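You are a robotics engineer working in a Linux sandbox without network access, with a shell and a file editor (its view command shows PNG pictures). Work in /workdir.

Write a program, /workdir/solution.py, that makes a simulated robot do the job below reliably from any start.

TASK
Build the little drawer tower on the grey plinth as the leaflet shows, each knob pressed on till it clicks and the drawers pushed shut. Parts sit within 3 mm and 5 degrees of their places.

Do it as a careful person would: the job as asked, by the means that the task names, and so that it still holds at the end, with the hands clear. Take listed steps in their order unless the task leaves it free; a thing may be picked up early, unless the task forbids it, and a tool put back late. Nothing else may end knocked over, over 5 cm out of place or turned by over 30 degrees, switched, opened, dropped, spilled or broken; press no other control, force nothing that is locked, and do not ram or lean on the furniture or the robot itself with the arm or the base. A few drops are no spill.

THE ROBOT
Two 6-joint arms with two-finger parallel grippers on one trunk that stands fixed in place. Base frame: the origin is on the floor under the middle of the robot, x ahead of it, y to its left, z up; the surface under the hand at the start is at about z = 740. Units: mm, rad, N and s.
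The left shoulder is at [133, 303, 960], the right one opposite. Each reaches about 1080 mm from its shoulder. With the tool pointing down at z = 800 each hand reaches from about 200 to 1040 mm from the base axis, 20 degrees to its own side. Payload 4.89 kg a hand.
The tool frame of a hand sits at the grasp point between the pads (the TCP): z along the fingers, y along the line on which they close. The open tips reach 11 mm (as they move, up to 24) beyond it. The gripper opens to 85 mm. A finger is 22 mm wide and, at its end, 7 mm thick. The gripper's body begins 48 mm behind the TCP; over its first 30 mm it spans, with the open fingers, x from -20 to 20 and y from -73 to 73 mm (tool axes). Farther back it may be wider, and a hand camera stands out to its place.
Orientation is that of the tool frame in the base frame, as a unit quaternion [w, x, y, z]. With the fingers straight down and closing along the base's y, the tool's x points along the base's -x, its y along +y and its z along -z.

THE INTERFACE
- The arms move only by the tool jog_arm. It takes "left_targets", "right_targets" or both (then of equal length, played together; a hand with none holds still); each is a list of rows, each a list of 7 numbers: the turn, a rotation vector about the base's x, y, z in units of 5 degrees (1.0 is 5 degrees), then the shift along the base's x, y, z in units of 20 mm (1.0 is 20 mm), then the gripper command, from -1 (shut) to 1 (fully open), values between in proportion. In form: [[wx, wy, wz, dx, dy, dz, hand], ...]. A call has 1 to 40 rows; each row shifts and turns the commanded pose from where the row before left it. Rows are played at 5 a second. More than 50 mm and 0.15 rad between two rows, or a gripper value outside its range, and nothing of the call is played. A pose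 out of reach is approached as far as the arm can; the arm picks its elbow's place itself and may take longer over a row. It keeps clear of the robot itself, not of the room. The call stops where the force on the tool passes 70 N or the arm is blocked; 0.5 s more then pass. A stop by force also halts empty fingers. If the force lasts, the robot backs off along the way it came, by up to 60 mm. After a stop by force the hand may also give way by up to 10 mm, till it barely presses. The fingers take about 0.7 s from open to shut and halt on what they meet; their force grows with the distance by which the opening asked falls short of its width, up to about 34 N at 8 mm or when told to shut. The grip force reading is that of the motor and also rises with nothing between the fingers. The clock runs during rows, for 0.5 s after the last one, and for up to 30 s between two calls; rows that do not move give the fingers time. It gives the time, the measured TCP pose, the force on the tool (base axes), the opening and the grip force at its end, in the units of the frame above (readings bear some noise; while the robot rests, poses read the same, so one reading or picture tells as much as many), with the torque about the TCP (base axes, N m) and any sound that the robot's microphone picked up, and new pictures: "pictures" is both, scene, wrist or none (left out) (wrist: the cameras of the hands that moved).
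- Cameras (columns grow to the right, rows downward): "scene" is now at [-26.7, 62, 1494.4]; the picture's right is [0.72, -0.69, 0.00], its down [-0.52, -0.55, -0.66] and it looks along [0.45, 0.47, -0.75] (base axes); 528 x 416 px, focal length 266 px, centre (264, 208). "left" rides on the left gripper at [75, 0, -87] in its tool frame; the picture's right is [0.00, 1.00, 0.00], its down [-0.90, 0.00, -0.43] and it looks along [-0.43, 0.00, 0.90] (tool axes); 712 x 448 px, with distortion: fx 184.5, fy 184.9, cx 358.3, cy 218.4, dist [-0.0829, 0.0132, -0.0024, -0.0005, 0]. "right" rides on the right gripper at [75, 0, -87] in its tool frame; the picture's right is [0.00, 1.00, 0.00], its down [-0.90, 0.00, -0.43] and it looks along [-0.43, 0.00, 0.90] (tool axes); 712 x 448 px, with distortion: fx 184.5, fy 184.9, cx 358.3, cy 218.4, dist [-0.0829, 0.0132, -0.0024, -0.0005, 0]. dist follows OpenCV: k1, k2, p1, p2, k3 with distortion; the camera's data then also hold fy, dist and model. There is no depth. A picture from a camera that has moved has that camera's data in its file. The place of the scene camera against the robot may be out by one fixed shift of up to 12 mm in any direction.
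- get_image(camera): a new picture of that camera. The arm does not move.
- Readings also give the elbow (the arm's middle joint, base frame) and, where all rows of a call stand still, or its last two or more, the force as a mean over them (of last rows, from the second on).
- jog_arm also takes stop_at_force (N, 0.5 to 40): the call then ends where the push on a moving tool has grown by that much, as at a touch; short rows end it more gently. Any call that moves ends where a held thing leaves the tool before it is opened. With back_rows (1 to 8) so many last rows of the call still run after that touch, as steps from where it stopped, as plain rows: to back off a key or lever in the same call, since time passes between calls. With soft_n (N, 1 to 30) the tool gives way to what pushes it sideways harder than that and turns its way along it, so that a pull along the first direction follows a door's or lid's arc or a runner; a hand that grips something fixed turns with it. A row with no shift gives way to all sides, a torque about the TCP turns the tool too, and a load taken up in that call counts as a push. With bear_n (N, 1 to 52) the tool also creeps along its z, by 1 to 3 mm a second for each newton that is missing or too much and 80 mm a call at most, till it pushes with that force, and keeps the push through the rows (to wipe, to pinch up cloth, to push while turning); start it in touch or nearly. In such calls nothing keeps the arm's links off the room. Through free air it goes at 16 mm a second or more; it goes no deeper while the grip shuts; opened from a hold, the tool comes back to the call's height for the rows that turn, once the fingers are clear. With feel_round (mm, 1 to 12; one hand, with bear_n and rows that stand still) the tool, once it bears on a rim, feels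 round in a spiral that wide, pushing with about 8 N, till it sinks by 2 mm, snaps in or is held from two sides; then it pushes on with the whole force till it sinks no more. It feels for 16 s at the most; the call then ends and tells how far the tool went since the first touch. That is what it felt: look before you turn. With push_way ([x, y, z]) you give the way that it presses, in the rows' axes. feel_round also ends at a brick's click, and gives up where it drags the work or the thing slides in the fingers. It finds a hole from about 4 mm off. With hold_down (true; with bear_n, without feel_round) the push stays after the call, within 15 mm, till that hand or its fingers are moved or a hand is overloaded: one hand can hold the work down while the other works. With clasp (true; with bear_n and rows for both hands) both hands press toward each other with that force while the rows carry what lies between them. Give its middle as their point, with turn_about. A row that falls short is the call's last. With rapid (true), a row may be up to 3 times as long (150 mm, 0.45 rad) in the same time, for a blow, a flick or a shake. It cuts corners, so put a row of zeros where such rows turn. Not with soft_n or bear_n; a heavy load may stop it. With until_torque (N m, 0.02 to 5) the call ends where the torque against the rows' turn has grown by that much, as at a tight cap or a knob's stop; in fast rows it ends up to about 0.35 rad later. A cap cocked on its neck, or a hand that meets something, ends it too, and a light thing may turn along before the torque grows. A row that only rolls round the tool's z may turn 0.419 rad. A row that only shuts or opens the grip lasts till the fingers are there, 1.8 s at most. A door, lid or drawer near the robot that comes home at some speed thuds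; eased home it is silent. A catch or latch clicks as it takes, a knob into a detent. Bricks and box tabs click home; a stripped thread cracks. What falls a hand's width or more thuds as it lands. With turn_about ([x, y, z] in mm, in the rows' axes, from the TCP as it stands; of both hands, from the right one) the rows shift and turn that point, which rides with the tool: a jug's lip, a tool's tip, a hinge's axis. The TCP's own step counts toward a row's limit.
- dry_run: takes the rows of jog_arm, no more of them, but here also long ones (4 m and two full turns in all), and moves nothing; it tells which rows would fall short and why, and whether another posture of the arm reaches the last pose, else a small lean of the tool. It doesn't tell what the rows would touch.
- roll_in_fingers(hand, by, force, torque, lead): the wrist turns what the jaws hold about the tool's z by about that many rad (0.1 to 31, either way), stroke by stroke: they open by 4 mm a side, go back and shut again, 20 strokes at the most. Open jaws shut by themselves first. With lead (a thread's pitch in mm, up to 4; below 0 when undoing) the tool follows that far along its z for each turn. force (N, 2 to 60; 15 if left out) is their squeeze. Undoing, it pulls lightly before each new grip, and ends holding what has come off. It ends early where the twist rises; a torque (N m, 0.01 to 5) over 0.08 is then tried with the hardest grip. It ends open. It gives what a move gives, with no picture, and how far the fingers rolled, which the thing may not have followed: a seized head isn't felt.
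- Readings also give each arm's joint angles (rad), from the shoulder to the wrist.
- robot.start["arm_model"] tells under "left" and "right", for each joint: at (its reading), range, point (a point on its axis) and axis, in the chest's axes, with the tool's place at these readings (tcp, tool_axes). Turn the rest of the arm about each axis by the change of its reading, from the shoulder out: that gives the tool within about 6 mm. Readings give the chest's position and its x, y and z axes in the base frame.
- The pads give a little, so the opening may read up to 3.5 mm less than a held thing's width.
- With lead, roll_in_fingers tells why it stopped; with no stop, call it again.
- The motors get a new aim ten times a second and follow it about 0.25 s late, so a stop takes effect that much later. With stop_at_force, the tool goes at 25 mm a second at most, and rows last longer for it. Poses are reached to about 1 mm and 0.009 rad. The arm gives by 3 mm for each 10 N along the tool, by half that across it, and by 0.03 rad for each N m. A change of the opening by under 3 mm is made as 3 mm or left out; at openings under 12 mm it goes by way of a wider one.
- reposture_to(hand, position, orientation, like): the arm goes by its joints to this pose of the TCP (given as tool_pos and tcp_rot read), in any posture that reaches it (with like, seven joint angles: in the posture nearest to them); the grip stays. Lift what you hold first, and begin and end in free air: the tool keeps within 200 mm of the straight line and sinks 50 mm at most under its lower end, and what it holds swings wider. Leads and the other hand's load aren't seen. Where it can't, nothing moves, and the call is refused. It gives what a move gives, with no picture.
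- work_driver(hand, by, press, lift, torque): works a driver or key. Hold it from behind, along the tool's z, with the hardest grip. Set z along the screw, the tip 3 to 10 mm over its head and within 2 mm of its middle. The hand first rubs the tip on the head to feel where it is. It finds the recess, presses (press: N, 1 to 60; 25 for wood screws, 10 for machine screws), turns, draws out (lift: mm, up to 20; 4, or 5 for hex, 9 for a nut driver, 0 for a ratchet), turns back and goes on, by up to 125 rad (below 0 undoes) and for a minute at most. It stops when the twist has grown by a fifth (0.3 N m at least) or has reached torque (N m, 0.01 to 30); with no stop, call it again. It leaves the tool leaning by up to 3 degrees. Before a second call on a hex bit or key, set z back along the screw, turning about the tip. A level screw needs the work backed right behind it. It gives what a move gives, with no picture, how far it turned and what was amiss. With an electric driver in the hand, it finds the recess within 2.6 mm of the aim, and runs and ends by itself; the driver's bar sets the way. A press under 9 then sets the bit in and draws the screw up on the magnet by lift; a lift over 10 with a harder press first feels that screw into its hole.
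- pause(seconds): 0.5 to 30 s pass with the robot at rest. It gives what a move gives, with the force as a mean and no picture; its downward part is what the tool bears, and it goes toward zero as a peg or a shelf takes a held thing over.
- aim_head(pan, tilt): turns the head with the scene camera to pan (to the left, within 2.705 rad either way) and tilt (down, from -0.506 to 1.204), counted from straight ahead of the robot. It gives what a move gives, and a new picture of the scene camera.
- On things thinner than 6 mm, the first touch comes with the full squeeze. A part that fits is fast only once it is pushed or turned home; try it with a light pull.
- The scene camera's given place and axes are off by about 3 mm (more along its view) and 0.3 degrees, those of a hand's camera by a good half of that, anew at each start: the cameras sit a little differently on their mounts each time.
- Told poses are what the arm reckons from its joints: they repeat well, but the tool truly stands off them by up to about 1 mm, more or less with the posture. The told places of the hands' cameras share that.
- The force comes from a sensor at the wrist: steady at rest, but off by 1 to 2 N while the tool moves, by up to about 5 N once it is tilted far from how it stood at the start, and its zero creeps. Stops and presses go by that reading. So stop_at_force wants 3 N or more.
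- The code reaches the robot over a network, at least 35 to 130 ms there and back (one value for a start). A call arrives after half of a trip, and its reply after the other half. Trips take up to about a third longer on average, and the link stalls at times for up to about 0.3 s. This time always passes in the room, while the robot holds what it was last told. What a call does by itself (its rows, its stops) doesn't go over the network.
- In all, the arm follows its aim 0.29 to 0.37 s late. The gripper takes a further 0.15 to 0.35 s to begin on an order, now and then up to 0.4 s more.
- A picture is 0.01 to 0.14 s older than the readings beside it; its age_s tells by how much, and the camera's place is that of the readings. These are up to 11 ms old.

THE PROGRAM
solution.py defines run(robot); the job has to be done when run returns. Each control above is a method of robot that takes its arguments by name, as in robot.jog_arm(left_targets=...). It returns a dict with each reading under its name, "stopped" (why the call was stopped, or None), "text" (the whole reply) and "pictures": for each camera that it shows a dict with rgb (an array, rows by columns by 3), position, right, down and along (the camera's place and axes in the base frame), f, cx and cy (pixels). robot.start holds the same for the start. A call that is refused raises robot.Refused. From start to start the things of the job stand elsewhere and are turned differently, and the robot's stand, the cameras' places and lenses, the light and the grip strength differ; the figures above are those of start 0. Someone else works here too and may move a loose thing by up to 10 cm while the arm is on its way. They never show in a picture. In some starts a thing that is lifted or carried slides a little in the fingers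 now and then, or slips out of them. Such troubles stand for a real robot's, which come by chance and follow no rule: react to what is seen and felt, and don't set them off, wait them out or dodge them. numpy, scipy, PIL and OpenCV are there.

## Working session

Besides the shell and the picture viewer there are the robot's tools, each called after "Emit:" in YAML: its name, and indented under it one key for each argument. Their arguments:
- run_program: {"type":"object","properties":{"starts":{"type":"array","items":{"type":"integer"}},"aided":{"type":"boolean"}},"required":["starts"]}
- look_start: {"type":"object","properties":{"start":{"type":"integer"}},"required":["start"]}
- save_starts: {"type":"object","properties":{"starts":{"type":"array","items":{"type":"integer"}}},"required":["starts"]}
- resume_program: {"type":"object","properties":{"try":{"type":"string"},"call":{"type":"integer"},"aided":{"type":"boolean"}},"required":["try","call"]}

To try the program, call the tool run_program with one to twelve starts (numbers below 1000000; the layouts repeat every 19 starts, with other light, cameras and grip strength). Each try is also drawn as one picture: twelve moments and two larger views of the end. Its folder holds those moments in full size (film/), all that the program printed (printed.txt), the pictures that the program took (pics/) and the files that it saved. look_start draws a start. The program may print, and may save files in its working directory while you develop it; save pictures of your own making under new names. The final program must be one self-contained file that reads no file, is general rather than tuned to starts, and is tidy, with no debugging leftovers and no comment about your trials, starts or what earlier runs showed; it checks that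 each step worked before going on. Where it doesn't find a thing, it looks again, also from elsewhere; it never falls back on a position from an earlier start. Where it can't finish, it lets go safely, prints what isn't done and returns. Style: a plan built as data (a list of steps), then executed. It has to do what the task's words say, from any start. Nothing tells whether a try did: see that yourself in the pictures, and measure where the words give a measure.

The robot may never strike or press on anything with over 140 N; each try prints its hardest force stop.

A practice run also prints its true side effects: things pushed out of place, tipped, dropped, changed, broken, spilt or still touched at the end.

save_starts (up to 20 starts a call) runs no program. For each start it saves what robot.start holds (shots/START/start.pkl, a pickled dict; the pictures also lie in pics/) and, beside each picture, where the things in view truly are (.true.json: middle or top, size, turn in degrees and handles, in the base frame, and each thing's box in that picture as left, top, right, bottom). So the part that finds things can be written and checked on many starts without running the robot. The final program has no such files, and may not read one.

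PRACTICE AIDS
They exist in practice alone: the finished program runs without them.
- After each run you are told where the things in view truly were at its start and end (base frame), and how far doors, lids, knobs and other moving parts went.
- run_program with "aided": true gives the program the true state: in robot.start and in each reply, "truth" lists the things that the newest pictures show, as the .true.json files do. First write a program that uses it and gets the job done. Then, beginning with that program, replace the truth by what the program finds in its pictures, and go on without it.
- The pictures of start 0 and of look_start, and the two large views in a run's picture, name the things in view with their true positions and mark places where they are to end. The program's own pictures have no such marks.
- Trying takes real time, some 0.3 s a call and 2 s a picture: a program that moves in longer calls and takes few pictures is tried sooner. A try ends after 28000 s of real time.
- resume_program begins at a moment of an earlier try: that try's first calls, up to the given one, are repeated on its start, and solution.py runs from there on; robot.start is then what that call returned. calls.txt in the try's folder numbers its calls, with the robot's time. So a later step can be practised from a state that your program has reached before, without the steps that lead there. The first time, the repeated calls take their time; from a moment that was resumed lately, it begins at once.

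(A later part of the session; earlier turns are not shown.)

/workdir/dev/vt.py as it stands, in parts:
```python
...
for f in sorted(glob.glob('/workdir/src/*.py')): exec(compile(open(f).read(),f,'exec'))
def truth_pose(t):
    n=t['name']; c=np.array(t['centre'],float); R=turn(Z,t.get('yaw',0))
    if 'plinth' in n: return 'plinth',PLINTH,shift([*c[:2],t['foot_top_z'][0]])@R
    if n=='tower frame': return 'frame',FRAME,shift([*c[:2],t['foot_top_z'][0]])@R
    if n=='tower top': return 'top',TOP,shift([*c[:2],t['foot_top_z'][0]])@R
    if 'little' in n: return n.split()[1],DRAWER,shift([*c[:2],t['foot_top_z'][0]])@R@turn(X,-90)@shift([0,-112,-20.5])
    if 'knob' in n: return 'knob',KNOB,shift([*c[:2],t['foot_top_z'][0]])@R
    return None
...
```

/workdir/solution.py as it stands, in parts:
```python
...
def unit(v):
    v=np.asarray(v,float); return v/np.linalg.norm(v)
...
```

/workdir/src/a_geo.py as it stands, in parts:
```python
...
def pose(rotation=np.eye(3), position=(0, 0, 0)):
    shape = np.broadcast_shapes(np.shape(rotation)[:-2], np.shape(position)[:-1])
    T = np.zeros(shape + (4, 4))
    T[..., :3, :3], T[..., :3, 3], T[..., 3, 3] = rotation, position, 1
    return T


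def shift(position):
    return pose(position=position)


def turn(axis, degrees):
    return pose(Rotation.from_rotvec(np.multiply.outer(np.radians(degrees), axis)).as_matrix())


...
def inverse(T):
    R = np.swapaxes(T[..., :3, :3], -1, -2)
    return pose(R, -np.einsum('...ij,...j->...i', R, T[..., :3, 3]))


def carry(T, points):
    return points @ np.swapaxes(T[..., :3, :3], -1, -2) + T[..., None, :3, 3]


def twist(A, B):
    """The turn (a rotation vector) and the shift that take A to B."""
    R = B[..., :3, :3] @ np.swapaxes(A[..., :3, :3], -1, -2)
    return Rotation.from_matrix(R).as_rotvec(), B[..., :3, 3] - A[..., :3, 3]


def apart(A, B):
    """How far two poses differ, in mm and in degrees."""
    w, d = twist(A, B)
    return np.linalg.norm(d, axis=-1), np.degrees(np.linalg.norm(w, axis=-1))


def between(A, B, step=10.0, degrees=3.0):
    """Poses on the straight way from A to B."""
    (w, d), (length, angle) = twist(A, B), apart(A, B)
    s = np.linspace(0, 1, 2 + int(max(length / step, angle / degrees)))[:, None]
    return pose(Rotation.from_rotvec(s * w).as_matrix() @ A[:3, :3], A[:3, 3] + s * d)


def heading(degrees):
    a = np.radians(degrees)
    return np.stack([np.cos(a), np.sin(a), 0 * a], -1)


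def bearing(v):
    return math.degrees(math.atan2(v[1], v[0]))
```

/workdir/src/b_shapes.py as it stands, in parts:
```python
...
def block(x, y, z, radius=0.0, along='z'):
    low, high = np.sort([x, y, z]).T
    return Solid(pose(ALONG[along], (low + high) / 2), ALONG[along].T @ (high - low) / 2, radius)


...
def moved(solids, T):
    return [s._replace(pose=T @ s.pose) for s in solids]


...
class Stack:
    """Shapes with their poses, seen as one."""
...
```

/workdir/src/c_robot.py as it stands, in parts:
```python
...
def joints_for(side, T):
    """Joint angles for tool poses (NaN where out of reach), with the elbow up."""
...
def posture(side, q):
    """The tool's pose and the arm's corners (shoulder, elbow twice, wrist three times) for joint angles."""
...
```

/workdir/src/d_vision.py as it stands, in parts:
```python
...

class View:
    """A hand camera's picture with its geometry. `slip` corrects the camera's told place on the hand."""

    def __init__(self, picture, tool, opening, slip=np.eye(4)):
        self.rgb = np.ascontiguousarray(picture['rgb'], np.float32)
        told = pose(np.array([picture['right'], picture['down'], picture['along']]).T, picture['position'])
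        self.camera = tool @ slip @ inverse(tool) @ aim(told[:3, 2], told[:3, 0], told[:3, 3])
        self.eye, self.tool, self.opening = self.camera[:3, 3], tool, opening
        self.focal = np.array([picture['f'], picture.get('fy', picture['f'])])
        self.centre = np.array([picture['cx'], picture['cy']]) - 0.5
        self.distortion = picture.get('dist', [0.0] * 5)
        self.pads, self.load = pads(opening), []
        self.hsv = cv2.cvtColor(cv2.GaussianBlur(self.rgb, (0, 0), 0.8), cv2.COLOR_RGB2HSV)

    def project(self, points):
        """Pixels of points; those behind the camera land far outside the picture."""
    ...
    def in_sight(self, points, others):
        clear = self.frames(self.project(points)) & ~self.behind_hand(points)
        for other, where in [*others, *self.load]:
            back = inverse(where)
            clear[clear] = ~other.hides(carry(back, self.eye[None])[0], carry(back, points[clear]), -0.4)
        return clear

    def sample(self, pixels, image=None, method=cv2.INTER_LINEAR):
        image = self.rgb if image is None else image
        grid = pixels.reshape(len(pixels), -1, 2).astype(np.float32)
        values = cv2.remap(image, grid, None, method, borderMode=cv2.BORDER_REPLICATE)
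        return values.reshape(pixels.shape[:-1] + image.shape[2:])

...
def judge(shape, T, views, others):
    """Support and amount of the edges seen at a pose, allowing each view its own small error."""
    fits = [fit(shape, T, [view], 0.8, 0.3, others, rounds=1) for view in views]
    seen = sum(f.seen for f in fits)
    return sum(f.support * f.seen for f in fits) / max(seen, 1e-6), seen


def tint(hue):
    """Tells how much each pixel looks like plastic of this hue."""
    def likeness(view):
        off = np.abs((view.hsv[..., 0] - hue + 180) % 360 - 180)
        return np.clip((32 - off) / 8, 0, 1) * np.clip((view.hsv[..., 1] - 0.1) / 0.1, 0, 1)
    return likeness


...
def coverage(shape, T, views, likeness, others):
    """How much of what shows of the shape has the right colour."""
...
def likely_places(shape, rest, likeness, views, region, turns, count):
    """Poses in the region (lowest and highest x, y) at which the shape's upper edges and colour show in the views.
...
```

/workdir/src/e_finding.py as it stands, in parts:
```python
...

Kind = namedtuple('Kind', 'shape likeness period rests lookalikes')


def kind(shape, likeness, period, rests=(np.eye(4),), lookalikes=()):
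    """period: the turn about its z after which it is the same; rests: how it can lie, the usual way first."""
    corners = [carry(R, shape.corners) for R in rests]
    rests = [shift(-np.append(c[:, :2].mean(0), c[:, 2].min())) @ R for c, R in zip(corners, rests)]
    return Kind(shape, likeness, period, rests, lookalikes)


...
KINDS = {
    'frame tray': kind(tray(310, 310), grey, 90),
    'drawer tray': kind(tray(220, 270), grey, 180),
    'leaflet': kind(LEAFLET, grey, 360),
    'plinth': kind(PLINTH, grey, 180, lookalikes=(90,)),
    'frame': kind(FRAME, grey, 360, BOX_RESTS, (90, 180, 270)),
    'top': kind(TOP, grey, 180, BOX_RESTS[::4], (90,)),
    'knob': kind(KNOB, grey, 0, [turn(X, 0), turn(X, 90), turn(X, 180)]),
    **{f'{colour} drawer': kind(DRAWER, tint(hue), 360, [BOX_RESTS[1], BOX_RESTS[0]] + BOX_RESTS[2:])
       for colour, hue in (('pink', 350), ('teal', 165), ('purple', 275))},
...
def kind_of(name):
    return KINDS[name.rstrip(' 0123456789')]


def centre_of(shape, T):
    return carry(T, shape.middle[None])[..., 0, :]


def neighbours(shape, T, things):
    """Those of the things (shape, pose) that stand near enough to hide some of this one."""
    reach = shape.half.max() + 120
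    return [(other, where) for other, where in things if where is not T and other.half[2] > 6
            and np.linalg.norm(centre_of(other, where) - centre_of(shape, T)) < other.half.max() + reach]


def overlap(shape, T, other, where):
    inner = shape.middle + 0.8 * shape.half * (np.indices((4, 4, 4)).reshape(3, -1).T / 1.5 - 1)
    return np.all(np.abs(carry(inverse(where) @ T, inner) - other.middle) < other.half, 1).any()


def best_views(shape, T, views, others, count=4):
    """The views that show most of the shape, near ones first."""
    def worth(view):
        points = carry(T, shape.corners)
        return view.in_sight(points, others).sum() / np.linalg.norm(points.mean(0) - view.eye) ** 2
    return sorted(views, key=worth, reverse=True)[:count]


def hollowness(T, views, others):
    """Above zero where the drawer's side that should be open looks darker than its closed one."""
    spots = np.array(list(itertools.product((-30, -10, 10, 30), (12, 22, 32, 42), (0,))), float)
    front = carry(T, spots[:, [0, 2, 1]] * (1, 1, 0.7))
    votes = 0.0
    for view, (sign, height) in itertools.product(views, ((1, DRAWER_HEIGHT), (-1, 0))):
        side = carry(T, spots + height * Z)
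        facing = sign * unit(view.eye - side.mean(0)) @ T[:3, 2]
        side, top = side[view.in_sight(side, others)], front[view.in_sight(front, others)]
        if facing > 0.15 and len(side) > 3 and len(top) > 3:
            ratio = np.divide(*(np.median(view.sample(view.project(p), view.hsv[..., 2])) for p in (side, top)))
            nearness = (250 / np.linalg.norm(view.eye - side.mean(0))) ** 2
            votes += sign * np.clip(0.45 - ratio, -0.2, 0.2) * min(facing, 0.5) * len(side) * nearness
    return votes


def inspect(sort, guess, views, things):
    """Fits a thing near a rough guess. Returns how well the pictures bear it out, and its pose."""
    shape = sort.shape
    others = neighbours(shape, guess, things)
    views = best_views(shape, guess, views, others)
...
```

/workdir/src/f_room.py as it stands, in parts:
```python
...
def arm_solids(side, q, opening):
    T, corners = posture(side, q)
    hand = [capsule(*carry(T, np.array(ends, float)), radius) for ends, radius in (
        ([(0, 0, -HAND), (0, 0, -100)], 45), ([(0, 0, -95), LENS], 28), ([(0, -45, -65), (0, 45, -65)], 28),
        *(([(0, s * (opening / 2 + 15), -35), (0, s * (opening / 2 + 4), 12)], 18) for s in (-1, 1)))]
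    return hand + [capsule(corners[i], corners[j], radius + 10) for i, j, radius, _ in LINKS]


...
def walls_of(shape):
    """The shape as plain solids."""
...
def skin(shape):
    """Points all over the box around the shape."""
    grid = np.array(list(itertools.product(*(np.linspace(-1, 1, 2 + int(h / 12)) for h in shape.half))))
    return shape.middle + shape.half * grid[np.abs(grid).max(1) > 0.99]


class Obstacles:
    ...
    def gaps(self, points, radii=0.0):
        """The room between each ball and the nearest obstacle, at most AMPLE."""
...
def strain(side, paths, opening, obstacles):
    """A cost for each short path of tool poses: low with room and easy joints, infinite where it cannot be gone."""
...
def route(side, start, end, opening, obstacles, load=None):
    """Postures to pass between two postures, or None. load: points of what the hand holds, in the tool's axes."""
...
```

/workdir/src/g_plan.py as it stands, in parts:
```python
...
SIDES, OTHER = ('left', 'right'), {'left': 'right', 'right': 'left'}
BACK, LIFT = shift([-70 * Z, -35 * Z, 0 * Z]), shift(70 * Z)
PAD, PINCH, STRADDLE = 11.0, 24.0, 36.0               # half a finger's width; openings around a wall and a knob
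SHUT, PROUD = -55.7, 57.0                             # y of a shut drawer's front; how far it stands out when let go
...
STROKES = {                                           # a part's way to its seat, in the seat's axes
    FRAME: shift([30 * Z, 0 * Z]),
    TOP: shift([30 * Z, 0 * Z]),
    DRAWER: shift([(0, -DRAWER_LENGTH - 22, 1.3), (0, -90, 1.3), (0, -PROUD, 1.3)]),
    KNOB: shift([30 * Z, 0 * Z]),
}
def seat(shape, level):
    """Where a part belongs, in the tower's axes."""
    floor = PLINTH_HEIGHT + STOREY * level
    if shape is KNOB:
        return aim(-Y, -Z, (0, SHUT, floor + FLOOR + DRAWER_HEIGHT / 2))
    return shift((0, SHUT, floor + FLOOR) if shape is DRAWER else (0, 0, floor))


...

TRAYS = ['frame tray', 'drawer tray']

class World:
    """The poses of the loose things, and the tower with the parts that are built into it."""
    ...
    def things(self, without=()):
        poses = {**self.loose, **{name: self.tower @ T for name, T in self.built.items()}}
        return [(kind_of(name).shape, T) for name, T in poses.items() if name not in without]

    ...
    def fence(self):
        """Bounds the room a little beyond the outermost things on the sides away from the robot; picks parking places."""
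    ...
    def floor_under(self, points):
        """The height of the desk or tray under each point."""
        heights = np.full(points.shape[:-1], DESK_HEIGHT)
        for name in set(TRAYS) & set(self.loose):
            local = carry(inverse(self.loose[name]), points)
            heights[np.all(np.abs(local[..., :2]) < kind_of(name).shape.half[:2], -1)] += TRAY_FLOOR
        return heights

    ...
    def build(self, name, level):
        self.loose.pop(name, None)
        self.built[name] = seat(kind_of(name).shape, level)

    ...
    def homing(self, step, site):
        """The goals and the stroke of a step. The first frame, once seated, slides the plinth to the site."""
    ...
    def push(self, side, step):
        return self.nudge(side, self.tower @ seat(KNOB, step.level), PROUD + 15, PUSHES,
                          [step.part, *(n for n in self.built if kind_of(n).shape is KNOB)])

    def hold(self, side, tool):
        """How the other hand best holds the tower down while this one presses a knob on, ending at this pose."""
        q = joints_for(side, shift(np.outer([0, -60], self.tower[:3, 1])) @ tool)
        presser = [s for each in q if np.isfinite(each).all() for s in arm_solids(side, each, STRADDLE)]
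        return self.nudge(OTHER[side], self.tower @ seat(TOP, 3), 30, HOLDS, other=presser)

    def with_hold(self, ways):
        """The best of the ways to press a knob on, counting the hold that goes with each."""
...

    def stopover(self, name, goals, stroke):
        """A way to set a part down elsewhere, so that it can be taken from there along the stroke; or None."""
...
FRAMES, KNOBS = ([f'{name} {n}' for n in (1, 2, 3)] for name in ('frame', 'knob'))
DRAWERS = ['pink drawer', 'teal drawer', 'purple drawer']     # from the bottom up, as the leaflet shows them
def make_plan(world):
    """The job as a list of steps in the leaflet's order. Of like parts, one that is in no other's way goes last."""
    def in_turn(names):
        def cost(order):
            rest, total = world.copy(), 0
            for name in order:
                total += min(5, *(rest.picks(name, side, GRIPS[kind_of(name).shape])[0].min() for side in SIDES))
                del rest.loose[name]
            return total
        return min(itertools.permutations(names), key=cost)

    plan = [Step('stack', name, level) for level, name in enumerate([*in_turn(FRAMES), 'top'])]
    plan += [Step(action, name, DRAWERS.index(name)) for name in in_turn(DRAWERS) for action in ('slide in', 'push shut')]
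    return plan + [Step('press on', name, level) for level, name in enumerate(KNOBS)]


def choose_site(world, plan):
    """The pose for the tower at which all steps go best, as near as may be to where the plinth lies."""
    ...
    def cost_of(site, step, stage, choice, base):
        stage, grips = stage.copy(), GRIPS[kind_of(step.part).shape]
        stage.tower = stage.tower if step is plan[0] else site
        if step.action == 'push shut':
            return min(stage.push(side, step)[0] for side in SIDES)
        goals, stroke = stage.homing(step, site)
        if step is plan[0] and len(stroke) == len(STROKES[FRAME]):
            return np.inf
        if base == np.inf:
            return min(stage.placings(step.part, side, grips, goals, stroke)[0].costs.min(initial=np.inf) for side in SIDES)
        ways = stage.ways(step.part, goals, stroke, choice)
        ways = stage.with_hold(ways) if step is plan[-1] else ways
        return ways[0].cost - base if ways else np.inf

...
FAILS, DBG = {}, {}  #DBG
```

```bash
cd /workdir; export OMP_NUM_THREADS=1 OPENBLAS_NUM_THREADS=1
sed -i "s/ways = stage.with_hold(ways) if step is plan\[-1\] else ways/ways = stage.with_hold(ways) if step.action == 'press on' else ways/" src/g_plan.py
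python - <<'E'
s=open('/workdir/src/e_finding.py').read()
a=s.index("def neighbours")
s=s[:a]+'''def neighbours(shape, T, things):
    """Those of the things (shape, pose) that stand near enough to hide some of this one."""
    reach = shape.half.max() + 120
    return [(other, where) for other, where in things if other.half.max() < 100 or other is LEAFLET
            if np.linalg.norm(centre_of(other, where) - centre_of(shape, T)) < other.half.max() + reach]


def overlap(shape, T, other, where):
    """Whether two things would be in one another; what lies on a tray is not."""
    if other.half[2] < 6 < shape.half[2] and shape is not PLINTH or shape.half[2] < 6 < other.half[2]:
        return False
    inner = shape.middle + 0.75 * shape.half * (np.indices((5, 5, 5)).reshape(3, -1).T / 2 - 1)
    local = carry(inverse(where) @ T, inner)
    return np.any(local[:, 2] < 1.7 * (local[:, 1] + 96), where=np.all(np.abs(local[:, :2]) < (210, 96), 1)) \\
        if other is LEAFLET else np.all(np.abs(local - other.middle) < other.half, 1).any()


def best_views(shape, T, views, others, count=4):
    """The views that show most of the shape, near ones first."""
    def worth(view):
        points = carry(T, shape.corners)
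        return view.in_sight(points, others).sum() / np.linalg.norm(points.mean(0) - view.eye) ** 2
    return sorted(views, key=worth, reverse=True)[:count]


def hollowness(T, views, others):
    """Above zero where the drawer's side that should be open looks darker than its closed one."""
    spots = np.array(list(itertools.product((-30, -10, 10, 30), (12, 22, 32, 42), (0,))), float)
    front = carry(T, spots[:, [0, 2, 1]] * (1, 1, 0.7))
    votes = 0.0
    for view, (sign, height) in itertools.product(views, ((1, DRAWER_HEIGHT), (-1, 0))):
        side = carry(T, spots + height * Z)
        facing = sign * unit(view.eye - side.mean(0)) @ T[:3, 2]
        side, top = side[view.in_sight(side, others)], front[view.in_sight(front, others)]
        if facing > 0.15 and len(side) > 3 and len(top) > 3:
            ratio = np.divide(*(np.median(view.sample(view.project(p), view.hsv[..., 2])) for p in (side, top)))
            nearness = (250 / np.linalg.norm(view.eye - side.mean(0))) ** 2
            votes += sign * np.clip(0.45 - ratio, -0.2, 0.2) * min(facing, 0.5) * len(side) * nearness
    return votes


def inspect(sort, guess, views, things):
    """Fits a thing near a rough guess. Returns how well the pictures bear it out, and its pose."""
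    shape = sort.shape
    others = neighbours(shape, guess, things)
    views = best_views(shape, guess, views, others)
    loose = np.clip(shape.half.max() / 12, 2.5, 8)
    T = fit(shape, guess, views, (loose, loose, 2.5), (1.5, 1.5, 3), others).pose
    support, seen = judge(shape, T, views, others)
    enough = min(shape.half.max() / 3, 15)
    return support * seen / (seen + enough) * min(1.0, coverage(shape, T, views, sort.likeness, others) / 0.8), T


def right_way_round(sort, T, views, things):
    """The pose, or that of its lookalikes which the pictures bear out best."""
    shape = sort.shape
    if shape is DRAWER and T[2, 1] < -0.9 and hollowness(T, views, neighbours(shape, T, things)) < 0:
        return T @ shift(shape.middle) @ turn(Y, 180) @ shift(-shape.middle)
    if not sort.lookalikes or T[2, 2] < 0.9:
        return T
    return max((inspect(sort, T @ turn(Z, angle), views, things) for angle in (0, *sort.lookalikes)), key=first)[1]


def first(pair):
    return pair[0]


def recognise(names, views, centre, radius, things, fallen=False):
    """Poses of the named things around a centre, among known things (shape, pose). Those not seen are left out."""
    offers, region = [], np.add.outer([-radius, radius], centre[:2])
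    for label, sort in KINDS.items():
        number = sum(kind_of(name) is sort for name in names)
        for rest in sort.rests[:None if fallen else 1] if number else ():
            step = np.clip(330 // sort.shape.half.max(), 3, 30)
            turns = np.arange(0, sort.period or (360 if abs(rest[2, 2]) < 0.5 else 1), step)
            guesses = likely_places(sort.shape, rest, sort.likeness, views, region, turns, 20 + 10 * number)
            guesses = [T for T in guesses if not any(overlap(sort.shape, T, *thing) for thing in things)]
            offers += [(*inspect(sort, T, views, things), sort) for T in guesses[:6 + 6 * number]]
    found = {}

    def besides(name):
        return things + [(kind_of(other).shape, T) for other, T in found.items() if other != name]

    for score, T, sort in sorted(offers, key=first, reverse=True):
        free = [name for name in names if kind_of(name) is sort and name not in found]
        if free and score > sort.doubtful and not any(overlap(sort.shape, T, *thing) for thing in besides(None)):
            found[free[0]] = T
            log('   found', free[0], round(score, 2), centre_of(sort.shape, T).round())  #DBG
    return {name: right_way_round(kind_of(name), T, views, besides(name)) for name, T in found.items()}
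'''
s=s.replace("'shape likeness period rests lookalikes')","'shape likeness period doubtful rests lookalikes')")
s=s.replace("def kind(shape, likeness, period, rests=","def kind(shape, likeness, period, doubtful, rests=").replace("return Kind(shape, likeness, period, rests, lookalikes)","return Kind(shape, likeness, period, doubtful, rests, lookalikes)")
s=s.replace("grey, 90),","grey, 90, 0.3),").replace("grey, 180),","grey, 180, 0.3),").replace("LEAFLET, grey, 360)","LEAFLET, grey, 360, 0.55)").replace("PLINTH, grey, 180,","PLINTH, grey, 180, 0.38,").replace("FRAME, grey, 360,","FRAME, grey, 360, 0.36,").replace("TOP, grey, 180,","TOP, grey, 180, 0.33,").replace("KNOB, grey, 0,","KNOB, grey, 0, 0.42,").replace("tint(hue), 360,","tint(hue), 360, 0.3,")
open('/workdir/src/e_finding.py','w').write(s)
E
cat > src/h_arm.py <<'E'


# ---------------------------------------------------------------- moving an arm

class Setback(Exception):
    """A step did not go as it should; it may be tried again."""


class Arm:
    """One arm with its gripper and camera. `target` is the pose last asked for, `pose` the measured one."""

    def __init__(self, robot, side):
        self.robot, self.side = robot, side
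        self.part = self.grip = None                  # what the hand holds, and the tool's pose in that part's axes
        self.note(robot.start)
        self.target, self.opening, self.slip = self.pose, self.width, np.eye(4)
        picture = robot.start['pictures'].get(side) or robot.get_image(camera=side)['pictures'][side]
        view = View(picture, self.pose, self.width)
        fingers = fit(view.pads, self.pose, [view], 2.5, 0.1, axes=self.pose[:3, :3])
        if fingers.support > 0.5:
            self.slip = inverse(fingers.pose) @ self.pose

    def note(self, reply):
        w, x, y, z = reply[f'{self.side}_tcp_rot']
        self.pose = pose(Rotation.from_quat([x, y, z, w]).as_matrix(), reply[f'{self.side}_tool_pos'])
        self.width = reply[f'{self.side}_gripper_width']
        self.force = np.array(reply[f'{self.side}_contact_force'])
        self.text = reply.get('text', '')

    @property
    def joints(self):
        q = joints_for(self.side, self.target)
        return q if np.isfinite(q).all() else joints_for(self.side, shift(-3 * unit(self.target[:3, 3])) @ self.target)

    @property
    def held(self):
        """The pose of the part in the hand."""
        return self.pose @ inverse(self.grip)

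    def solids(self):
        solids = arm_solids(self.side, self.joints, self.width)
        return solids + (moved(walls_of(kind_of(self.part).shape), self.held) if self.part else [])

    def play(self, poses, **options):
        """Goes through the poses, one in each row. Returns whether the arm went all the way."""
        poses = np.concatenate([self.target[None], poses])
        turns, shifts = twist(poses[:-1], poses[1:])
        rows = np.column_stack([np.degrees(turns) / 5, shifts / 20, np.full(len(turns), 2 * self.opening / 85 - 1)])
        rows[:, 6] = np.clip(rows[:, 6], -1, 1)
        for part in np.array_split(rows, math.ceil(len(rows) / 40)):
            reply = self.robot.jog_arm(**{f'{self.side}_targets': part.tolist()}, **options)
            self.note(reply)
            if reply['stopped']:
                self.target = self.pose
                return False
        self.target = poses[-1]
        return True

    def rest(self, rows, **options):
        return self.play(np.array([self.target] * rows), **options)

    def shut_to(self, opening):
        self.opening = opening
        self.rest(5)

    def arrived(self, went):
        mm, degrees = apart(self.pose, self.target)
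        if not went or mm > 5 or degrees > 2:
            self.target = self.pose
            raise Setback(f'the {self.side} hand did not arrive')

    def straight(self, *goals, step=25.0):
        legs = [between(a, b, step, 5.0)[1:] for a, b in zip([self.target, *goals], goals)]
        self.arrived(self.play(np.concatenate([pose for leg in legs for pose in (leg, leg[-1:])])))

    def feel(self, goal, newtons, step=4.0):
        """Goes straight toward the goal until it is there or meets this much force. Returns the way left."""
        self.play(between(self.target, goal, step)[1:], stop_at_force=newtons)
        return apart(self.pose, goal)[0]

    def follow(self, postures):
        legs = []
        for a, b in zip(postures, postures[1:]):
            fine = posture(self.side, np.linspace(a, b, 41))[0]
            mm, degrees = apart(fine[:-1], fine[1:])
            leg = posture(self.side, np.linspace(a, b, 2 + int(40 * max(mm.max() / 40, degrees.max() / 7.5))))[0]
            legs += [leg[1:], leg[-1:], leg[-1:]]
        self.arrived(self.play(np.concatenate(legs)))

    def look(self):
        """Takes a picture, and from it measures how the part in the hand lies in the fingers."""
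        reply = self.robot.get_image(camera=self.side)
        self.note(reply)
        view = View(reply['pictures'][self.side], self.pose, self.width, self.slip)
        if self.part:
            shape, axes = kind_of(self.part).shape, self.pose[:3, :3]
            fits = [fit(shape, self.held, [view], (mm, 0.6, mm), (0.7, degrees, 0.7), axes=axes)
                    for mm, degrees in ((1.5, 1.5), (5, 6))]
            best = fits[fits[1].support > fits[0].support + 0.04]
            log('   in hand', self.part, [round(f.support, 2) for f in fits], round(best.seen), 'change', show(inverse(self.held) @ best.pose), 'w', self.width)  #DBG
            self.grip = inverse(best.pose) @ self.pose
            view.load = [(shape, best.pose)]
        return view
E
cat > src/i_build.py <<'E'


# ---------------------------------------------------------------- doing the job

SURVEY = [('left', (450, 600), 10), ('left', (720, 330), 15), ('left', (620, 120), 15),
          ('right', (560, -250), 10), ('right', (680, 20), 15)]   # side, place of the hand, its tilt outward
OVERHEAD = 1100.0                                     # a height for the hand that is above all things
AHEAD = np.array([720.0, 320.0, DESK_HEIGHT])         # the middle of what the arms can reach


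class Builder:
    """Carries the steps out, and keeps the world up to date with what the cameras show."""

    def __init__(self, robot):
        self.arms = {side: Arm(robot, side) for side in SIDES}
        self.world, self.site = World(), np.eye(4)
        self.holder = None                            # the arm that holds the tower down
        self.unseen = [block((-600, 2000), (-1500, 1800), (0, OVERHEAD - 70))]    # room that is not known to be free

    # ---- getting about

    def obstacles(self, arm, without=()):
        return Obstacles(self.world.solids(without) + self.arms[OTHER[arm.side]].solids() + self.unseen)

    def travel(self, arm, goal, opening=None):
        load = carry(inverse(arm.grip), skin(kind_of(arm.part).shape)) if arm.part else None
        if opening is not None and opening < arm.opening - 1:
            arm.shut_to(opening)
        end = joints_for(arm.side, goal)
        widest = max(arm.width, opening or 0)
        path = np.isfinite(end).all() and route(arm.side, arm.joints, end, widest, self.obstacles(arm), load)
        if not path:
            raise Setback(f'no free way for the {arm.side} hand')
        if opening is not None and opening > arm.opening + 1:
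            arm.opening = opening
        arm.follow(path)

    def park(self, side):
        arm, goal = self.arms[side], posture(side, self.world.parked[side])[0]
        if apart(arm.target, goal)[0] > 5:
            self.travel(arm, goal)

    def use(self, side):
        self.park(OTHER[side])
        return self.arms[side]

    # ---- looking

    def glance(self, point, distance, earlier, sides=SIDES):
        """A picture of the point from above, from another place than the earlier ones."""
        tilts, azimuths, rolls = np.meshgrid((0, 17, 34), np.arange(0, 360, 45), np.arange(0, 360, 45))
        rays = heading(azimuths.ravel()) * heading(tilts.ravel())[:, 1:2] - Z * heading(tilts.ravel())[:, :1]
        eyes = point - distance * rays
        tools = aim(rays, heading(rolls.ravel()), eyes) @ turn(Y, 8) @ shift(-LENS)
        alike_ = sum(3 * np.exp(-np.sum((eyes - view.eye) ** 2, 1) / (0.55 * distance) ** 2) for view in earlier)
        offers = []
        for side in sides:
            arm, parked = self.arms[side], arm_solids(OTHER[side], self.world.parked[OTHER[side]], FULL_OPENING)
            obstacles = Obstacles(self.world.solids() + self.unseen + parked)
            costs = strain(side, tools[:, None], arm.width, obstacles) + alike_ + tilts.ravel() / 60
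            costs += np.linalg.norm(np.nan_to_num(joints_for(side, tools) - arm.joints) * LEVERS, axis=1) / 900
            if arm.part:
                load = carry(tools @ inverse(arm.grip), skin(kind_of(arm.part).shape))
                costs[obstacles.gaps(load).min(1) < SAFE] = np.inf
            offers.append((costs.min(), arm, tools[costs.argmin()]))
        cost, arm, tool = min(offers, key=first)
        if cost == np.inf:
            return []
        self.travel(self.use(arm.side), tool)
        return [arm.look()]

    def find(self, names, views, centre, radius, distance, looks=2, fallen=False):
        """Finds loose things around a centre, looking again from other places while some are missing."""
        near, middle = [], np.append(centre[:2], DESK_HEIGHT + 30)
        for attempt in range(4):
            for k in range(looks if attempt == 0 else 2):
                aside = heading(137 * (2 * attempt + k)) * radius * 0.2 * attempt
                near += self.glance(middle + aside, distance, near)
            found = recognise(names, views + near, centre, radius * (1 + attempt / 3), self.world.things(names), fallen)
            if len(found) == len(names):
                self.world.loose.update(found)
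                return near
        raise Setback('did not find: ' + ', '.join(name for name in names if name not in found))

    def survey(self):
        """Looks over the whole desk from high up, then closer at the parts."""
        world, views = self.world, []
        for arm in self.arms.values():
            arm.straight(shift((OVERHEAD - arm.target[2, 3]) * Z) @ arm.target)
            world.parked[arm.side] = joints_for(arm.side, aim(-Z, -X, (450, 480, OVERHEAD) * MIRROR[arm.side]))
        for side, place, tilt in SURVEY:
            out = unit((np.append(place, 0) - MOUNT * MIRROR[side]) * (1, 1, 0))
            self.travel(self.use(side), aim(-Z, -out, (*place, OVERHEAD)) @ turn(Y, -tilt))
            views.append(self.arms[side].look())

        def middle(names):
            return np.mean([centre_of(kind_of(name).shape, world.loose[name]) for name in names], 0)

        views += self.find(DRAWERS, views, AHEAD - 150 * Y, 480, 450, 0)
        views += self.find(['drawer tray'], views, middle(DRAWERS), 160, 450, 0)
        views += self.find(['frame tray'], views, AHEAD + 200 * Y, 480, 450, 0)
        views += self.find(['plinth'], views, middle(TRAYS), 200, 450, 0)
        views += self.find(['leaflet'], views, middle(['plinth']), 520, 450, 0)
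        world.fence()
        self.unseen = [block((-600, 2000), (-1500, 1800), (0, DESK_HEIGHT + 135))]
        views += self.find(DRAWERS + KNOBS, views, middle(['drawer tray']), 270, 290, 3)
        views += self.find(['plinth'], views, middle(['plinth']), 60, 240, 1)
        views += self.find(FRAMES + ['top'], views, middle(['frame tray']), 220, 270, 3)
        self.unseen = []
        world.tower = self.settled('plinth', world.loose.pop('plinth'))
        world.built['plinth'] = np.eye(4)

    def settled(self, name, T):
        """The pose put level on the desk or tray, if it is nearly so."""
        shape = kind_of(name).shape
        up = np.round(T[2, :3]) @ T[:3, :3].T
        level = pose(Rotation.from_rotvec(np.cross(up, Z)).as_matrix(), centre_of(shape, T))
        level = level @ shift(-centre_of(shape, T)) @ T
        corners = carry(level, shape.corners)
        floors = self.world.floor_under(corners)
        sink = floors[0] - corners[:, 2].min()
        return shift(sink * Z) @ level if up[2] > 0.998 and np.ptp(floors) == 0 and abs(sink) < 3.5 else T

    def sharpen(self, name, view):
        """Measures a loose part in a near view. Returns whether it is still there."""
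        sort, T = kind_of(name), self.world.loose[name]
        others = neighbours(sort.shape, T, self.world.things([name]))
        found = fit(sort.shape, T, [view], (3, 3, 1.5), (1.5, 1.5, 2.5), others)
        level = self.settled(name, found.pose)
        if level is not found.pose:
            found = fit(sort.shape, level, [view], (1, 1, 0.4), (0.2, 0.2, 1), others)
        log('   sharpen', name, round(found.support, 2), round(found.seen), level is not found.pose, 'change', show(inverse(T) @ found.pose), true_error(name, found.pose))  #DBG
        if found.support < 0.45:
            return False
        self.world.loose[name] = found.pose
        return True

    def measure_tower(self, views, mm=2.5, degrees=1.5):
        world = self.world
        shape = Stack([(kind_of(name).shape, T) for name, T in world.built.items()])
        others = neighbours(shape, world.tower, world.things(world.built))
        found = fit(shape, world.tower, views, (mm, mm, 0.8), (0.2, 0.2, degrees), others)
        log('   tower', round(found.support, 2), round(found.seen), 'change', show(inverse(world.tower) @ found.pose), found.spread.round(2), true_error('plinth', found.pose))  #DBG
        if found.support < 0.35:
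            raise Setback('the tower is not where it was')
        world.tower = aim(Z, found.pose[:3, 0], found.pose[:3, 3])
        return found.pose

    def vantage(self, arm, goals, points):
        """Goes to that one of the tool poses from which the points show best, and takes a picture."""
        obstacles, shape = self.obstacles(arm), kind_of(arm.part).shape
        costs = strain(arm.side, goals[:, None], arm.width, obstacles) / 10
        costs[obstacles.gaps(carry(goals @ inverse(arm.grip), skin(shape))).min(1) < 8] = np.inf
        for k in np.flatnonzero(np.isfinite(costs)):
            spots = carry(arm.view.tool @ inverse(goals[k]), points)
            nearness = 150 / np.linalg.norm(spots - arm.view.eye, axis=1)
            costs[k] -= np.mean(arm.view.in_sight(spots, []) * nearness)
        if costs.min() == np.inf:
            raise Setback('no place to look from')
        self.travel(arm, goals[costs.argmin()])
        return arm.look()

    # ---- taking and leaving parts

    def take(self, name, way):
        arm, world = self.use(way.side), self.world
        log('  take', name, way.side, round(way.cost, 2), 'grip', show(way.grip))  #DBG
        self.travel(arm, way.origin @ way.grip @ BACK[0], way.grips.opening)
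        before = world.loose[name]
        if not self.sharpen(name, arm.look()):
            self.find([name], [], before[:3, 3], 170, 280)
            raise Setback(f'the {name} had been moved')
        goal = world.loose[name] @ inverse(before) @ way.origin @ way.grip
        arm.straight(goal @ BACK[0], goal @ BACK[1])
        if arm.feel(goal, 4.0, 5.0) > 3:
            arm.straight(arm.target @ BACK[0])
            raise Setback(f'the fingers met something on their way to the {name}')
        arm.shut_to(0.0)
        log('   width', arm.width, 'at', show(inverse(goal) @ arm.pose))  #DBG
        if not max(way.grips.width - 4, 0.5) < arm.width < way.grips.width + 3:
            arm.shut_to(way.grips.opening)
            arm.straight(arm.target @ BACK[0])
            raise Setback(f'the fingers did not close on the {name}')
        arm.part, arm.grip, arm.wide = name, way.grip, way.grips.opening
        del world.loose[name]
        arm.straight(LIFT @ arm.target)
        arm.view = arm.look()
        return arm

    def leave(self, arm):
        """Opens the fingers and draws them back."""
        arm.shut_to(arm.wide)
        arm.part = None
        arm.straight(arm.target @ BACK[0], step=15.0)

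    def set_down(self, arm, goal):
        name = arm.part
        self.travel(arm, shift(40 * Z) @ goal @ arm.grip)
        arm.look()
        arm.straight(shift(10 * Z) @ goal @ arm.grip)
        arm.feel(shift(-4 * Z) @ goal @ arm.grip, 3.0, 2.0)
        self.world.loose[name] = self.settled(name, arm.held)
        self.leave(arm)

    def fetch(self, step):
        """Takes up the step's part so that it can be built in, by way of a stopover if need be."""
        def ways():
            found = self.world.ways(step.part, *self.world.homing(step, self.site))
            return self.world.with_hold(found) if step.action == 'press on' else found

        if not ways():
            way = self.world.stopover(step.part, *self.world.homing(step, self.site))
            if not way:
                raise Setback(f'no way to bring the {step.part} to the tower')
            self.set_down(self.take(step.part, way), way.goal)
        for way in ways()[:1]:
            return self.take(step.part, way), inverse(self.world.tower) @ way.goal
        raise Setback(f'no way to bring the {step.part} to the tower')

    # ---- the steps

    def stack(self, step):
        world = self.world
        arm, place = self.fetch(step)
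        rim = carry(world.tower @ place, skin(PLINTH)[skin(PLINTH)[:, 2] == 0])
        asides = np.array([r * heading(a) + h * Z for r in (60, 100, 140) for a in range(0, 360, 30) for h in (30, 70)])
        self.measure_tower([self.vantage(arm, shift(asides) @ world.tower @ place @ arm.grip, rim)])
        goal = world.tower @ place
        self.travel(arm, shift(22 * Z) @ goal @ arm.grip)
        arm.look()
        arm.straight(shift(12 * Z) @ goal @ arm.grip)
        log('   hover', show(inverse(goal) @ arm.held))  #DBG
        arm.feel(shift(-4 * Z) @ goal @ arm.grip, 5.0, 2.0)
        log('   seated', show(inverse(goal) @ arm.held), arm.force)  #DBG
        if arm.held[2, 3] - goal[2, 3] > 2.5:
            raise Setback(f'the {step.part} did not drop onto its pegs')
        world.build(step.part, step.level)
        if step.level == 0:
            world.tower = goal @ inverse(seat(FRAME, 0))
            if sum(apart(world.tower, self.site)) > 6:
                slide = shift((0, 0, world.tower[2, 3] - self.site[2, 3])) @ between(world.tower, self.site, 6, 2)[-1]
                arm.arrived(arm.play(between(world.tower, slide, 6, 2)[1:] @ inverse(world.tower) @ arm.target))
                world.tower = slide
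        self.leave(arm)
        view = arm.look()
        self.measure_tower([view])
        self.check(step.part, view, (1, 1, 2.5), (2, 2, 1))

    def check(self, name, view, mm, degrees):
        world = self.world
        T = world.tower @ world.built[name]
        found = fit(kind_of(name).shape, T, [view], mm, degrees, world.things([name]), world.tower[:3, :3])
        log('   check', name, round(found.support, 2), round(found.seen), show(inverse(T) @ found.pose))  #DBG
        return found

    def slide_in(self, step):
        world = self.world
        arm, place = self.fetch(step)
        face = carry(world.tower @ place, np.array(list(itertools.product((-56, -30, 0, 30, 56), (0,), (-3, 20, 43)))))
        asides = np.array([(x, y - DRAWER_LENGTH - 22, z) for x in (-25, 0, 25) for y in (0, -20) for z in (5, 25, 45)])
        self.measure_tower([self.vantage(arm, world.tower @ place @ shift(asides) @ arm.grip, face)])
        ready = shift((0, -DRAWER_LENGTH - 12, 1.3))
        arm.straight(world.tower @ place @ STROKES[DRAWER][0] @ arm.grip, world.tower @ place @ ready @ arm.grip)
        goal = self.measure_tower([arm.look()], 1.0, 0.5) @ place
        arm.straight(goal @ shift(5 * Y) @ ready @ arm.grip)
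        log('   ready', show(inverse(goal) @ arm.held))  #DBG
        left = arm.feel(goal @ STROKES[DRAWER][-1] @ arm.grip, 4.0)
        log('   in', round(left, 1), show(inverse(goal) @ arm.held), arm.force)  #DBG
        if left > 5:
            raise Setback(f'the {step.part} stuck')
        world.built[step.part] = place @ shift(-PROUD * Y)
        self.leave(arm)
        view = arm.look()
        self.measure_tower([view])
        self.check(step.part, view, (1, 3, 2), (3, 1, 1))

    def push_shut(self, step):
        world = self.world
        offers = [(*world.push(side, step), side) for side in SIDES]
        cost, tool, side = min(offers, key=lambda offer: offer[0] + (offer[2] != self.last))
        arm, frame = self.use(side), seat(KNOB, step.level)
        self.travel(arm, world.tower @ frame @ shift((PROUD + 15) * Z) @ tool, STRADDLE)
        left = arm.feel(world.tower @ frame @ shift(-0.5 * Z) @ tool, 7.0)
        log('   pushed', round(left, 1), arm.force)  #DBG
        world.build(step.part, step.level)
        arm.straight(world.tower @ frame @ shift(50 * Z) @ tool)
        view = arm.look()
        self.measure_tower([view])
        self.check(step.part, view, (0.7, 3, 1), (0.5, 0.5, 0.5))

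    def press_on(self, step):
        world = self.world
        arm, place = self.fetch(step)
        holder = self.arms[OTHER[arm.side]]
        self.travel(arm, world.tower @ place @ shift(45 * Z) @ arm.grip)
        self.measure_tower([arm.look()])
        cost, tool = world.hold(arm.side, world.tower @ place @ arm.grip)
        spot = world.tower @ seat(TOP, 3)
        self.travel(holder, spot @ shift(30 * Z) @ tool, 0.0)
        holder.feel(spot @ shift(-5 * Z) @ tool, 5.0)
        holder.rest(5, bear_n=35, hold_down=True, push_way=[0, 0, -1])
        log('   hold', round(cost, 2), show(inverse(spot @ tool) @ holder.pose), holder.force)  #DBG
        arm.straight(world.tower @ place @ shift(25 * Z) @ arm.grip)
        goal = self.measure_tower([arm.look()], 1.5, 0.7) @ place
        arm.straight(goal @ shift(12 * Z) @ arm.grip)
        log('   ready', show(inverse(goal) @ arm.held))  #DBG
        arm.feel(goal @ shift(-8 * Z) @ arm.grip, 18.0, 1.5)
        log('   pressed', show(inverse(goal) @ arm.held), arm.force)  #DBG
        clicked = 'snap' in arm.text or 'click' in arm.text
        if not clicked:
            raise Setback(f'the {step.part} did not click')
        world.build(step.part, step.level)
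        arm.straight(goal @ arm.grip)
        self.leave(arm)
        holder.target = holder.pose
        holder.play(between(holder.target, shift(45 * Z) @ holder.target, 10)[1:])
        holder.target = holder.pose
        view = arm.look()
        self.measure_tower([view])
        self.check(step.part, view, 1.5, 1)


def run(robot):
    builder = Builder(robot)
    builder.survey()
    for name, T in builder.world.loose.items(): log('  ', name, true_error(name, T))  #DBG
    plan = make_plan(builder.world)
    builder.site = choose_site(builder.world, plan)
    log('site', show(inverse(builder.world.tower) @ builder.site), DBG)  #DBG
    for step in plan:
        log('STEP', *step)  #DBG
        builder.last = min(SIDES, key=lambda side: builder.arms[side].pose[2, 3])
        getattr(builder, step.action.replace(' ', '_'))(step)
    for side in SIDES:
        builder.park(side)
E
cat > dev/dbg.py <<'E'


# ---- development only
import pickle as _pickle, time as _time
_TRUTH, _CALLS = {}, []
def log(*a): print(*a, flush=True)
def show(T):
    return '(' + ' '.join(f'{v:.1f}' for v in T[:3, 3]) + '|' + ' '.join(f'{v:.1f}' for v in np.degrees(Rotation.from_matrix(T[:3, :3]).as_rotvec())) + ')'
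def true_error(name, T):
    key = {'plinth': 'grey plinth', 'top': 'tower top'}.get(name, 'tower frame' if name.startswith('frame ') and 'tray' not in name else 'drawer knob' if 'knob' in name else name)
    ts = [t for t in _TRUTH.get('now', []) if t['name'].endswith(key)]
    if not ts: return ''
    c = centre_of(kind_of(name).shape, T)
    t = min(ts, key=lambda t: np.linalg.norm(c - t['centre']))
    return f"[true off {np.round(c - t['centre'], 1)} yaw {(bearing(T[:3, 0]) - t.get('yaw', 0) + 180) % 360 - 180:.1f}]"
class _Recorder:
    def __init__(self, robot):
        self.robot, self.start, self.Refused, self.n = robot, robot.start, robot.Refused, 0
        self.file = open('replies.pkl', 'wb'); self.keep('start', {}, robot.start)
    def keep(self, name, kw, reply):
        _pickle.dump((name, kw, dict(reply)), self.file); self.file.flush()
        if reply.get('truth'):
            new = reply['truth']; names = {t['name'] for t in new}
            _TRUTH['now'] = new + [t for t in _TRUTH.get('now', []) if t['name'] not in names or 'knob' in t['name'] or 'frame' in t['name']][:60]
    def __getattr__(self, name):
        def call(**kw):
            reply = getattr(self.robot, name)(**kw); self.n += 1; self.keep(name, kw, reply)
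            extra = [l for l in reply['text'].split('\n') if not l.startswith(('clock', 'left_', 'right_', 'chest', 'head pan', 'left joints', 'right joints', 'left picture', 'right picture', 'stopped in'))] if name != 'get_image' else []
            if extra or reply.get('stopped'): log(f'      #{self.n}', (reply.get('stopped') or '')[:90], '|', ' / '.join(extra)[:200])
            return reply
        return call
_run = run
def run(robot):
    t = _time.process_time(); r = _Recorder(robot)
    try: _run(r)
    finally: log('calls', r.n, 'cpu', round(_time.process_time() - t))
E
cat > dev/mk.py <<'E'
import glob,sys,re
src=''.join(open(f).read() for f in sorted(glob.glob('/workdir/src/*.py')))
if 'final' in sys.argv: src=''.join(l for l in src.splitlines(True) if '#DBG' not in l)
else: src+=open('/workdir/dev/dbg.py').read()
open('/workdir/solution.py','w').write(src); compile(src,'s','exec'); print(len(src.splitlines()),'lines')
E
sed -i "s|^def truth_pose|def log(*a): pass\ndef show(T): return '(' + ' '.join(f'{v:.1f}' for v in T[:3, 3]) + '\|' + ' '.join(f'{v:.1f}' for v in np.degrees(Rotation.from_matrix(T[:3, :3]).as_rotvec())) + ')'\ndef true_error(*a): return ''\ndef truth_pose|" dev/vt.py
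python dev/mk.py; python -c "
exec(open('/workdir/dev/vt.py').read())
out=unit(np.array([1.,0,0])); print((aim(-Z,-out)@turn(Y,-15))[:3,2]); print((aim(-Z,X)@turn(Y,8))[:3,:3].T@-Z)"
```

```text
1640 lines
[ 0.26  0.   -0.97]
[-0.14  0.    0.99]
```

```bash
cd /workdir; wc -l src/*.py
```

```text
   84 src/a_geo.py
  165 src/b_shapes.py
   70 src/c_robot.py
  242 src/d_vision.py
  125 src/e_finding.py
  153 src/f_room.py
  327 src/g_plan.py
  103 src/h_arm.py
  335 src/i_build.py
 1604 total
```

Emit:
run_program:
  starts: [10]
  aided: true

```text
start 10: the program crashed; ended at 3 s after 2 calls; force stops 0; side effects: none; picture: runs/014_start10/film.png
truly, at the start (base frame, mm): grey plinth middle [799.0, 64.0, 748.0], turned -126.0 degrees; tower frame middle [851.0, 265.0, 770.0], turned -135.0 degrees; little pink drawer middle [665.0, -72.0, 803.0], turned -144.0 degrees; tower frame middle [958.0, 372.0, 770.0], turned -135.0 degrees; little teal drawer middle [715.0, -141.0, 803.0], turned -144.0 degrees; tower frame middle [958.0, 157.0, 770.0], turned -135.0 degrees; little purple drawer middle [616.0, -3.0, 803.0], turned -144.0 degrees; tower top middle [1066.0, 265.0, 757.0], turned -135.0 degrees; drawer knob middle [539.0, -76.0, 752.0], turned 36.0 degrees; drawer knob middle [513.0, -213.0, 748.0], turned 33.0 degrees; drawer knob middle [610.0, -144.0, 752.0], turned 118.0 degrees; drawer tray middle [633.0, -95.0, 745.0], turned -144.0 degrees; frame tray middle [958.0, 265.0, 745.0], turned -135.0 degrees
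truly, at the end (base frame, mm): grey plinth middle [799.0, 64.0, 748.0], turned -126.0 degrees; tower frame middle [851.0, 265.0, 770.0], turned -135.0 degrees; little pink drawer middle [665.0, -72.0, 803.0], turned -144.0 degrees; tower frame middle [958.0, 372.0, 770.0], turned -135.0 degrees; little teal drawer middle [715.0, -141.0, 803.0], turned -144.0 degrees; tower frame middle [958.0, 157.0, 770.0], turned -135.0 degrees; little purple drawer middle [616.0, -3.0, 803.0], turned -144.0 degrees; tower top middle [1066.0, 265.0, 757.0], turned -135.0 degrees; drawer knob middle [539.0, -76.0, 752.0], turned 36.0 degrees; drawer knob middle [513.0, -213.0, 748.0], turned 33.0 degrees; drawer knob middle [610.0, -144.0, 752.0], turned 118.0 degrees; drawer tray middle [633.0, -95.0, 745.0], turned -144.0 degrees
calls 2 cpu 0
Traceback (most recent call last):
  File "solution.py", line 1639, in run
    try: _run(r)
         ~~~~^^^
  File "solution.py", line 1594, in run
    builder.survey()
    ~~~~~~~~~~~~~~^^
  File "solution.py", line 1362, in survey
    self.travel(self.use(side), aim(-Z, -out, (*place, OVERHEAD)) @ turn(Y, -tilt))
                ~~~~~~~~^^^^^^
  File "solution.py", line 1313, in use
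    self.park(OTHER[side])
    ~~~~~~~~~^^^^^^^^^^^^^
  File "solution.py", line 1310, in park
    self.travel(arm, goal)
    ~~~~~~~~~~~^^^^^^^^^^^
  File "solution.py", line 1302, in travel
    raise Setback(f'no free way for the {arm.side} hand')
<run_path>.Setback: no free way for the right hand
```

```bash
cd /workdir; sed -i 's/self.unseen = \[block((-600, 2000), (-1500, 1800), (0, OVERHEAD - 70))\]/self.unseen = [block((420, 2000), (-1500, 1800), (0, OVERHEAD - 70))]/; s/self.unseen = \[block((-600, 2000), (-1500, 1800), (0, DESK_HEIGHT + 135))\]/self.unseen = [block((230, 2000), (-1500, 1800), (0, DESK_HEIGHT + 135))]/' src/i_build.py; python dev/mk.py
```

```text
1640 lines
```

Emit:
run_program:
  starts: [10]
  aided: true

```text
start 10: the program crashed; ended at 10 s after 5 calls; force stops 0; side effects: none; picture: runs/015_start10/film.png
truly, at the start (base frame, mm): grey plinth middle [799.0, 64.0, 748.0], turned -126.0 degrees; tower frame middle [851.0, 265.0, 770.0], turned -135.0 degrees; little pink drawer middle [665.0, -72.0, 803.0], turned -144.0 degrees; tower frame middle [958.0, 372.0, 770.0], turned -135.0 degrees; little teal drawer middle [715.0, -141.0, 803.0], turned -144.0 degrees; tower frame middle [958.0, 157.0, 770.0], turned -135.0 degrees; little purple drawer middle [616.0, -3.0, 803.0], turned -144.0 degrees; tower top middle [1066.0, 265.0, 757.0], turned -135.0 degrees; drawer knob middle [539.0, -76.0, 752.0], turned 36.0 degrees; drawer knob middle [513.0, -213.0, 748.0], turned 33.0 degrees; drawer knob middle [610.0, -144.0, 752.0], turned 118.0 degrees; drawer tray middle [633.0, -95.0, 745.0], turned -144.0 degrees; frame tray middle [958.0, 265.0, 745.0], turned -135.0 degrees
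truly, at the end (base frame, mm): grey plinth middle [799.0, 64.0, 748.0], turned -126.0 degrees; tower frame middle [851.0, 265.0, 770.0], turned -135.0 degrees; little pink drawer middle [665.0, -72.0, 803.0], turned -144.0 degrees; tower frame middle [958.0, 372.0, 770.0], turned -135.0 degrees; little teal drawer middle [715.0, -141.0, 803.0], turned -144.0 degrees; tower frame middle [958.0, 157.0, 770.0], turned -135.0 degrees; little purple drawer middle [616.0, -3.0, 803.0], turned -144.0 degrees; tower top middle [1066.0, 265.0, 757.0], turned -135.0 degrees; drawer knob middle [539.0, -76.0, 752.0], turned 36.0 degrees; drawer knob middle [513.0, -213.0, 748.0], turned 33.0 degrees; drawer knob middle [610.0, -144.0, 752.0], turned 118.0 degrees
calls 5 cpu 0
Traceback (most recent call last):
  File "solution.py", line 1639, in run
    try: _run(r)
         ~~~~^^^
  File "solution.py", line 1594, in run
    builder.survey()
    ~~~~~~~~~~~~~~^^
  File "solution.py", line 1363, in survey
    views.append(self.arms[side].look())
                 ~~~~~~~~~~~~~~~~~~~~^^
  File "solution.py", line 1259, in look
    self.note(reply)
    ~~~~~~~~~^^^^^^^
  File "solution.py", line 1190, in note
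    w, x, y, z = reply[f'{self.side}_tcp_rot']
                 ~~~~~^^^^^^^^^^^^^^^^^^^^^^^^
KeyError: 'left_tcp_rot'
```

```bash
cd /workdir; python - <<'E'
s=open('src/h_arm.py').read()
s=s.replace("""        view = View(picture, self.pose, self.width)
""","""        self.lens = inverse(self.pose) @ camera_pose(picture)
        view = View(picture, self.pose, self.width)
""")
s=s.replace("""        reply = self.robot.get_image(camera=self.side)
        self.note(reply)
        view = View(reply['pictures'][self.side], self.pose, self.width, self.slip)
""","""        picture = self.robot.get_image(camera=self.side)['pictures'][self.side]
        log('   settle', show(inverse(self.pose) @ camera_pose(picture) @ inverse(self.lens))) if sum(apart(self.pose, camera_pose(picture) @ inverse(self.lens))) > 0.4 else 0  #DBG
        self.pose = camera_pose(picture) @ inverse(self.lens)
        view = View(picture, self.pose, self.width, self.slip)
""")
open('src/h_arm.py','w').write(s)
s=open('src/d_vision.py').read()
s=s.replace("""        told = pose(np.array([picture['right'], picture['down'], picture['along']]).T, picture['position'])
        self.camera = tool @ slip @ inverse(tool) @ aim(told[:3, 2], told[:3, 0], told[:3, 3])
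""","""        self.camera = tool @ slip @ inverse(tool) @ camera_pose(picture)
""")
s=s.replace('''class View:''','''def camera_pose(picture):
    return aim(picture['along'], np.array(picture['right']), picture['position'])


class View:''')
open('src/d_vision.py','w').write(s)
E
python dev/mk.py
```

```text
1645 lines
```

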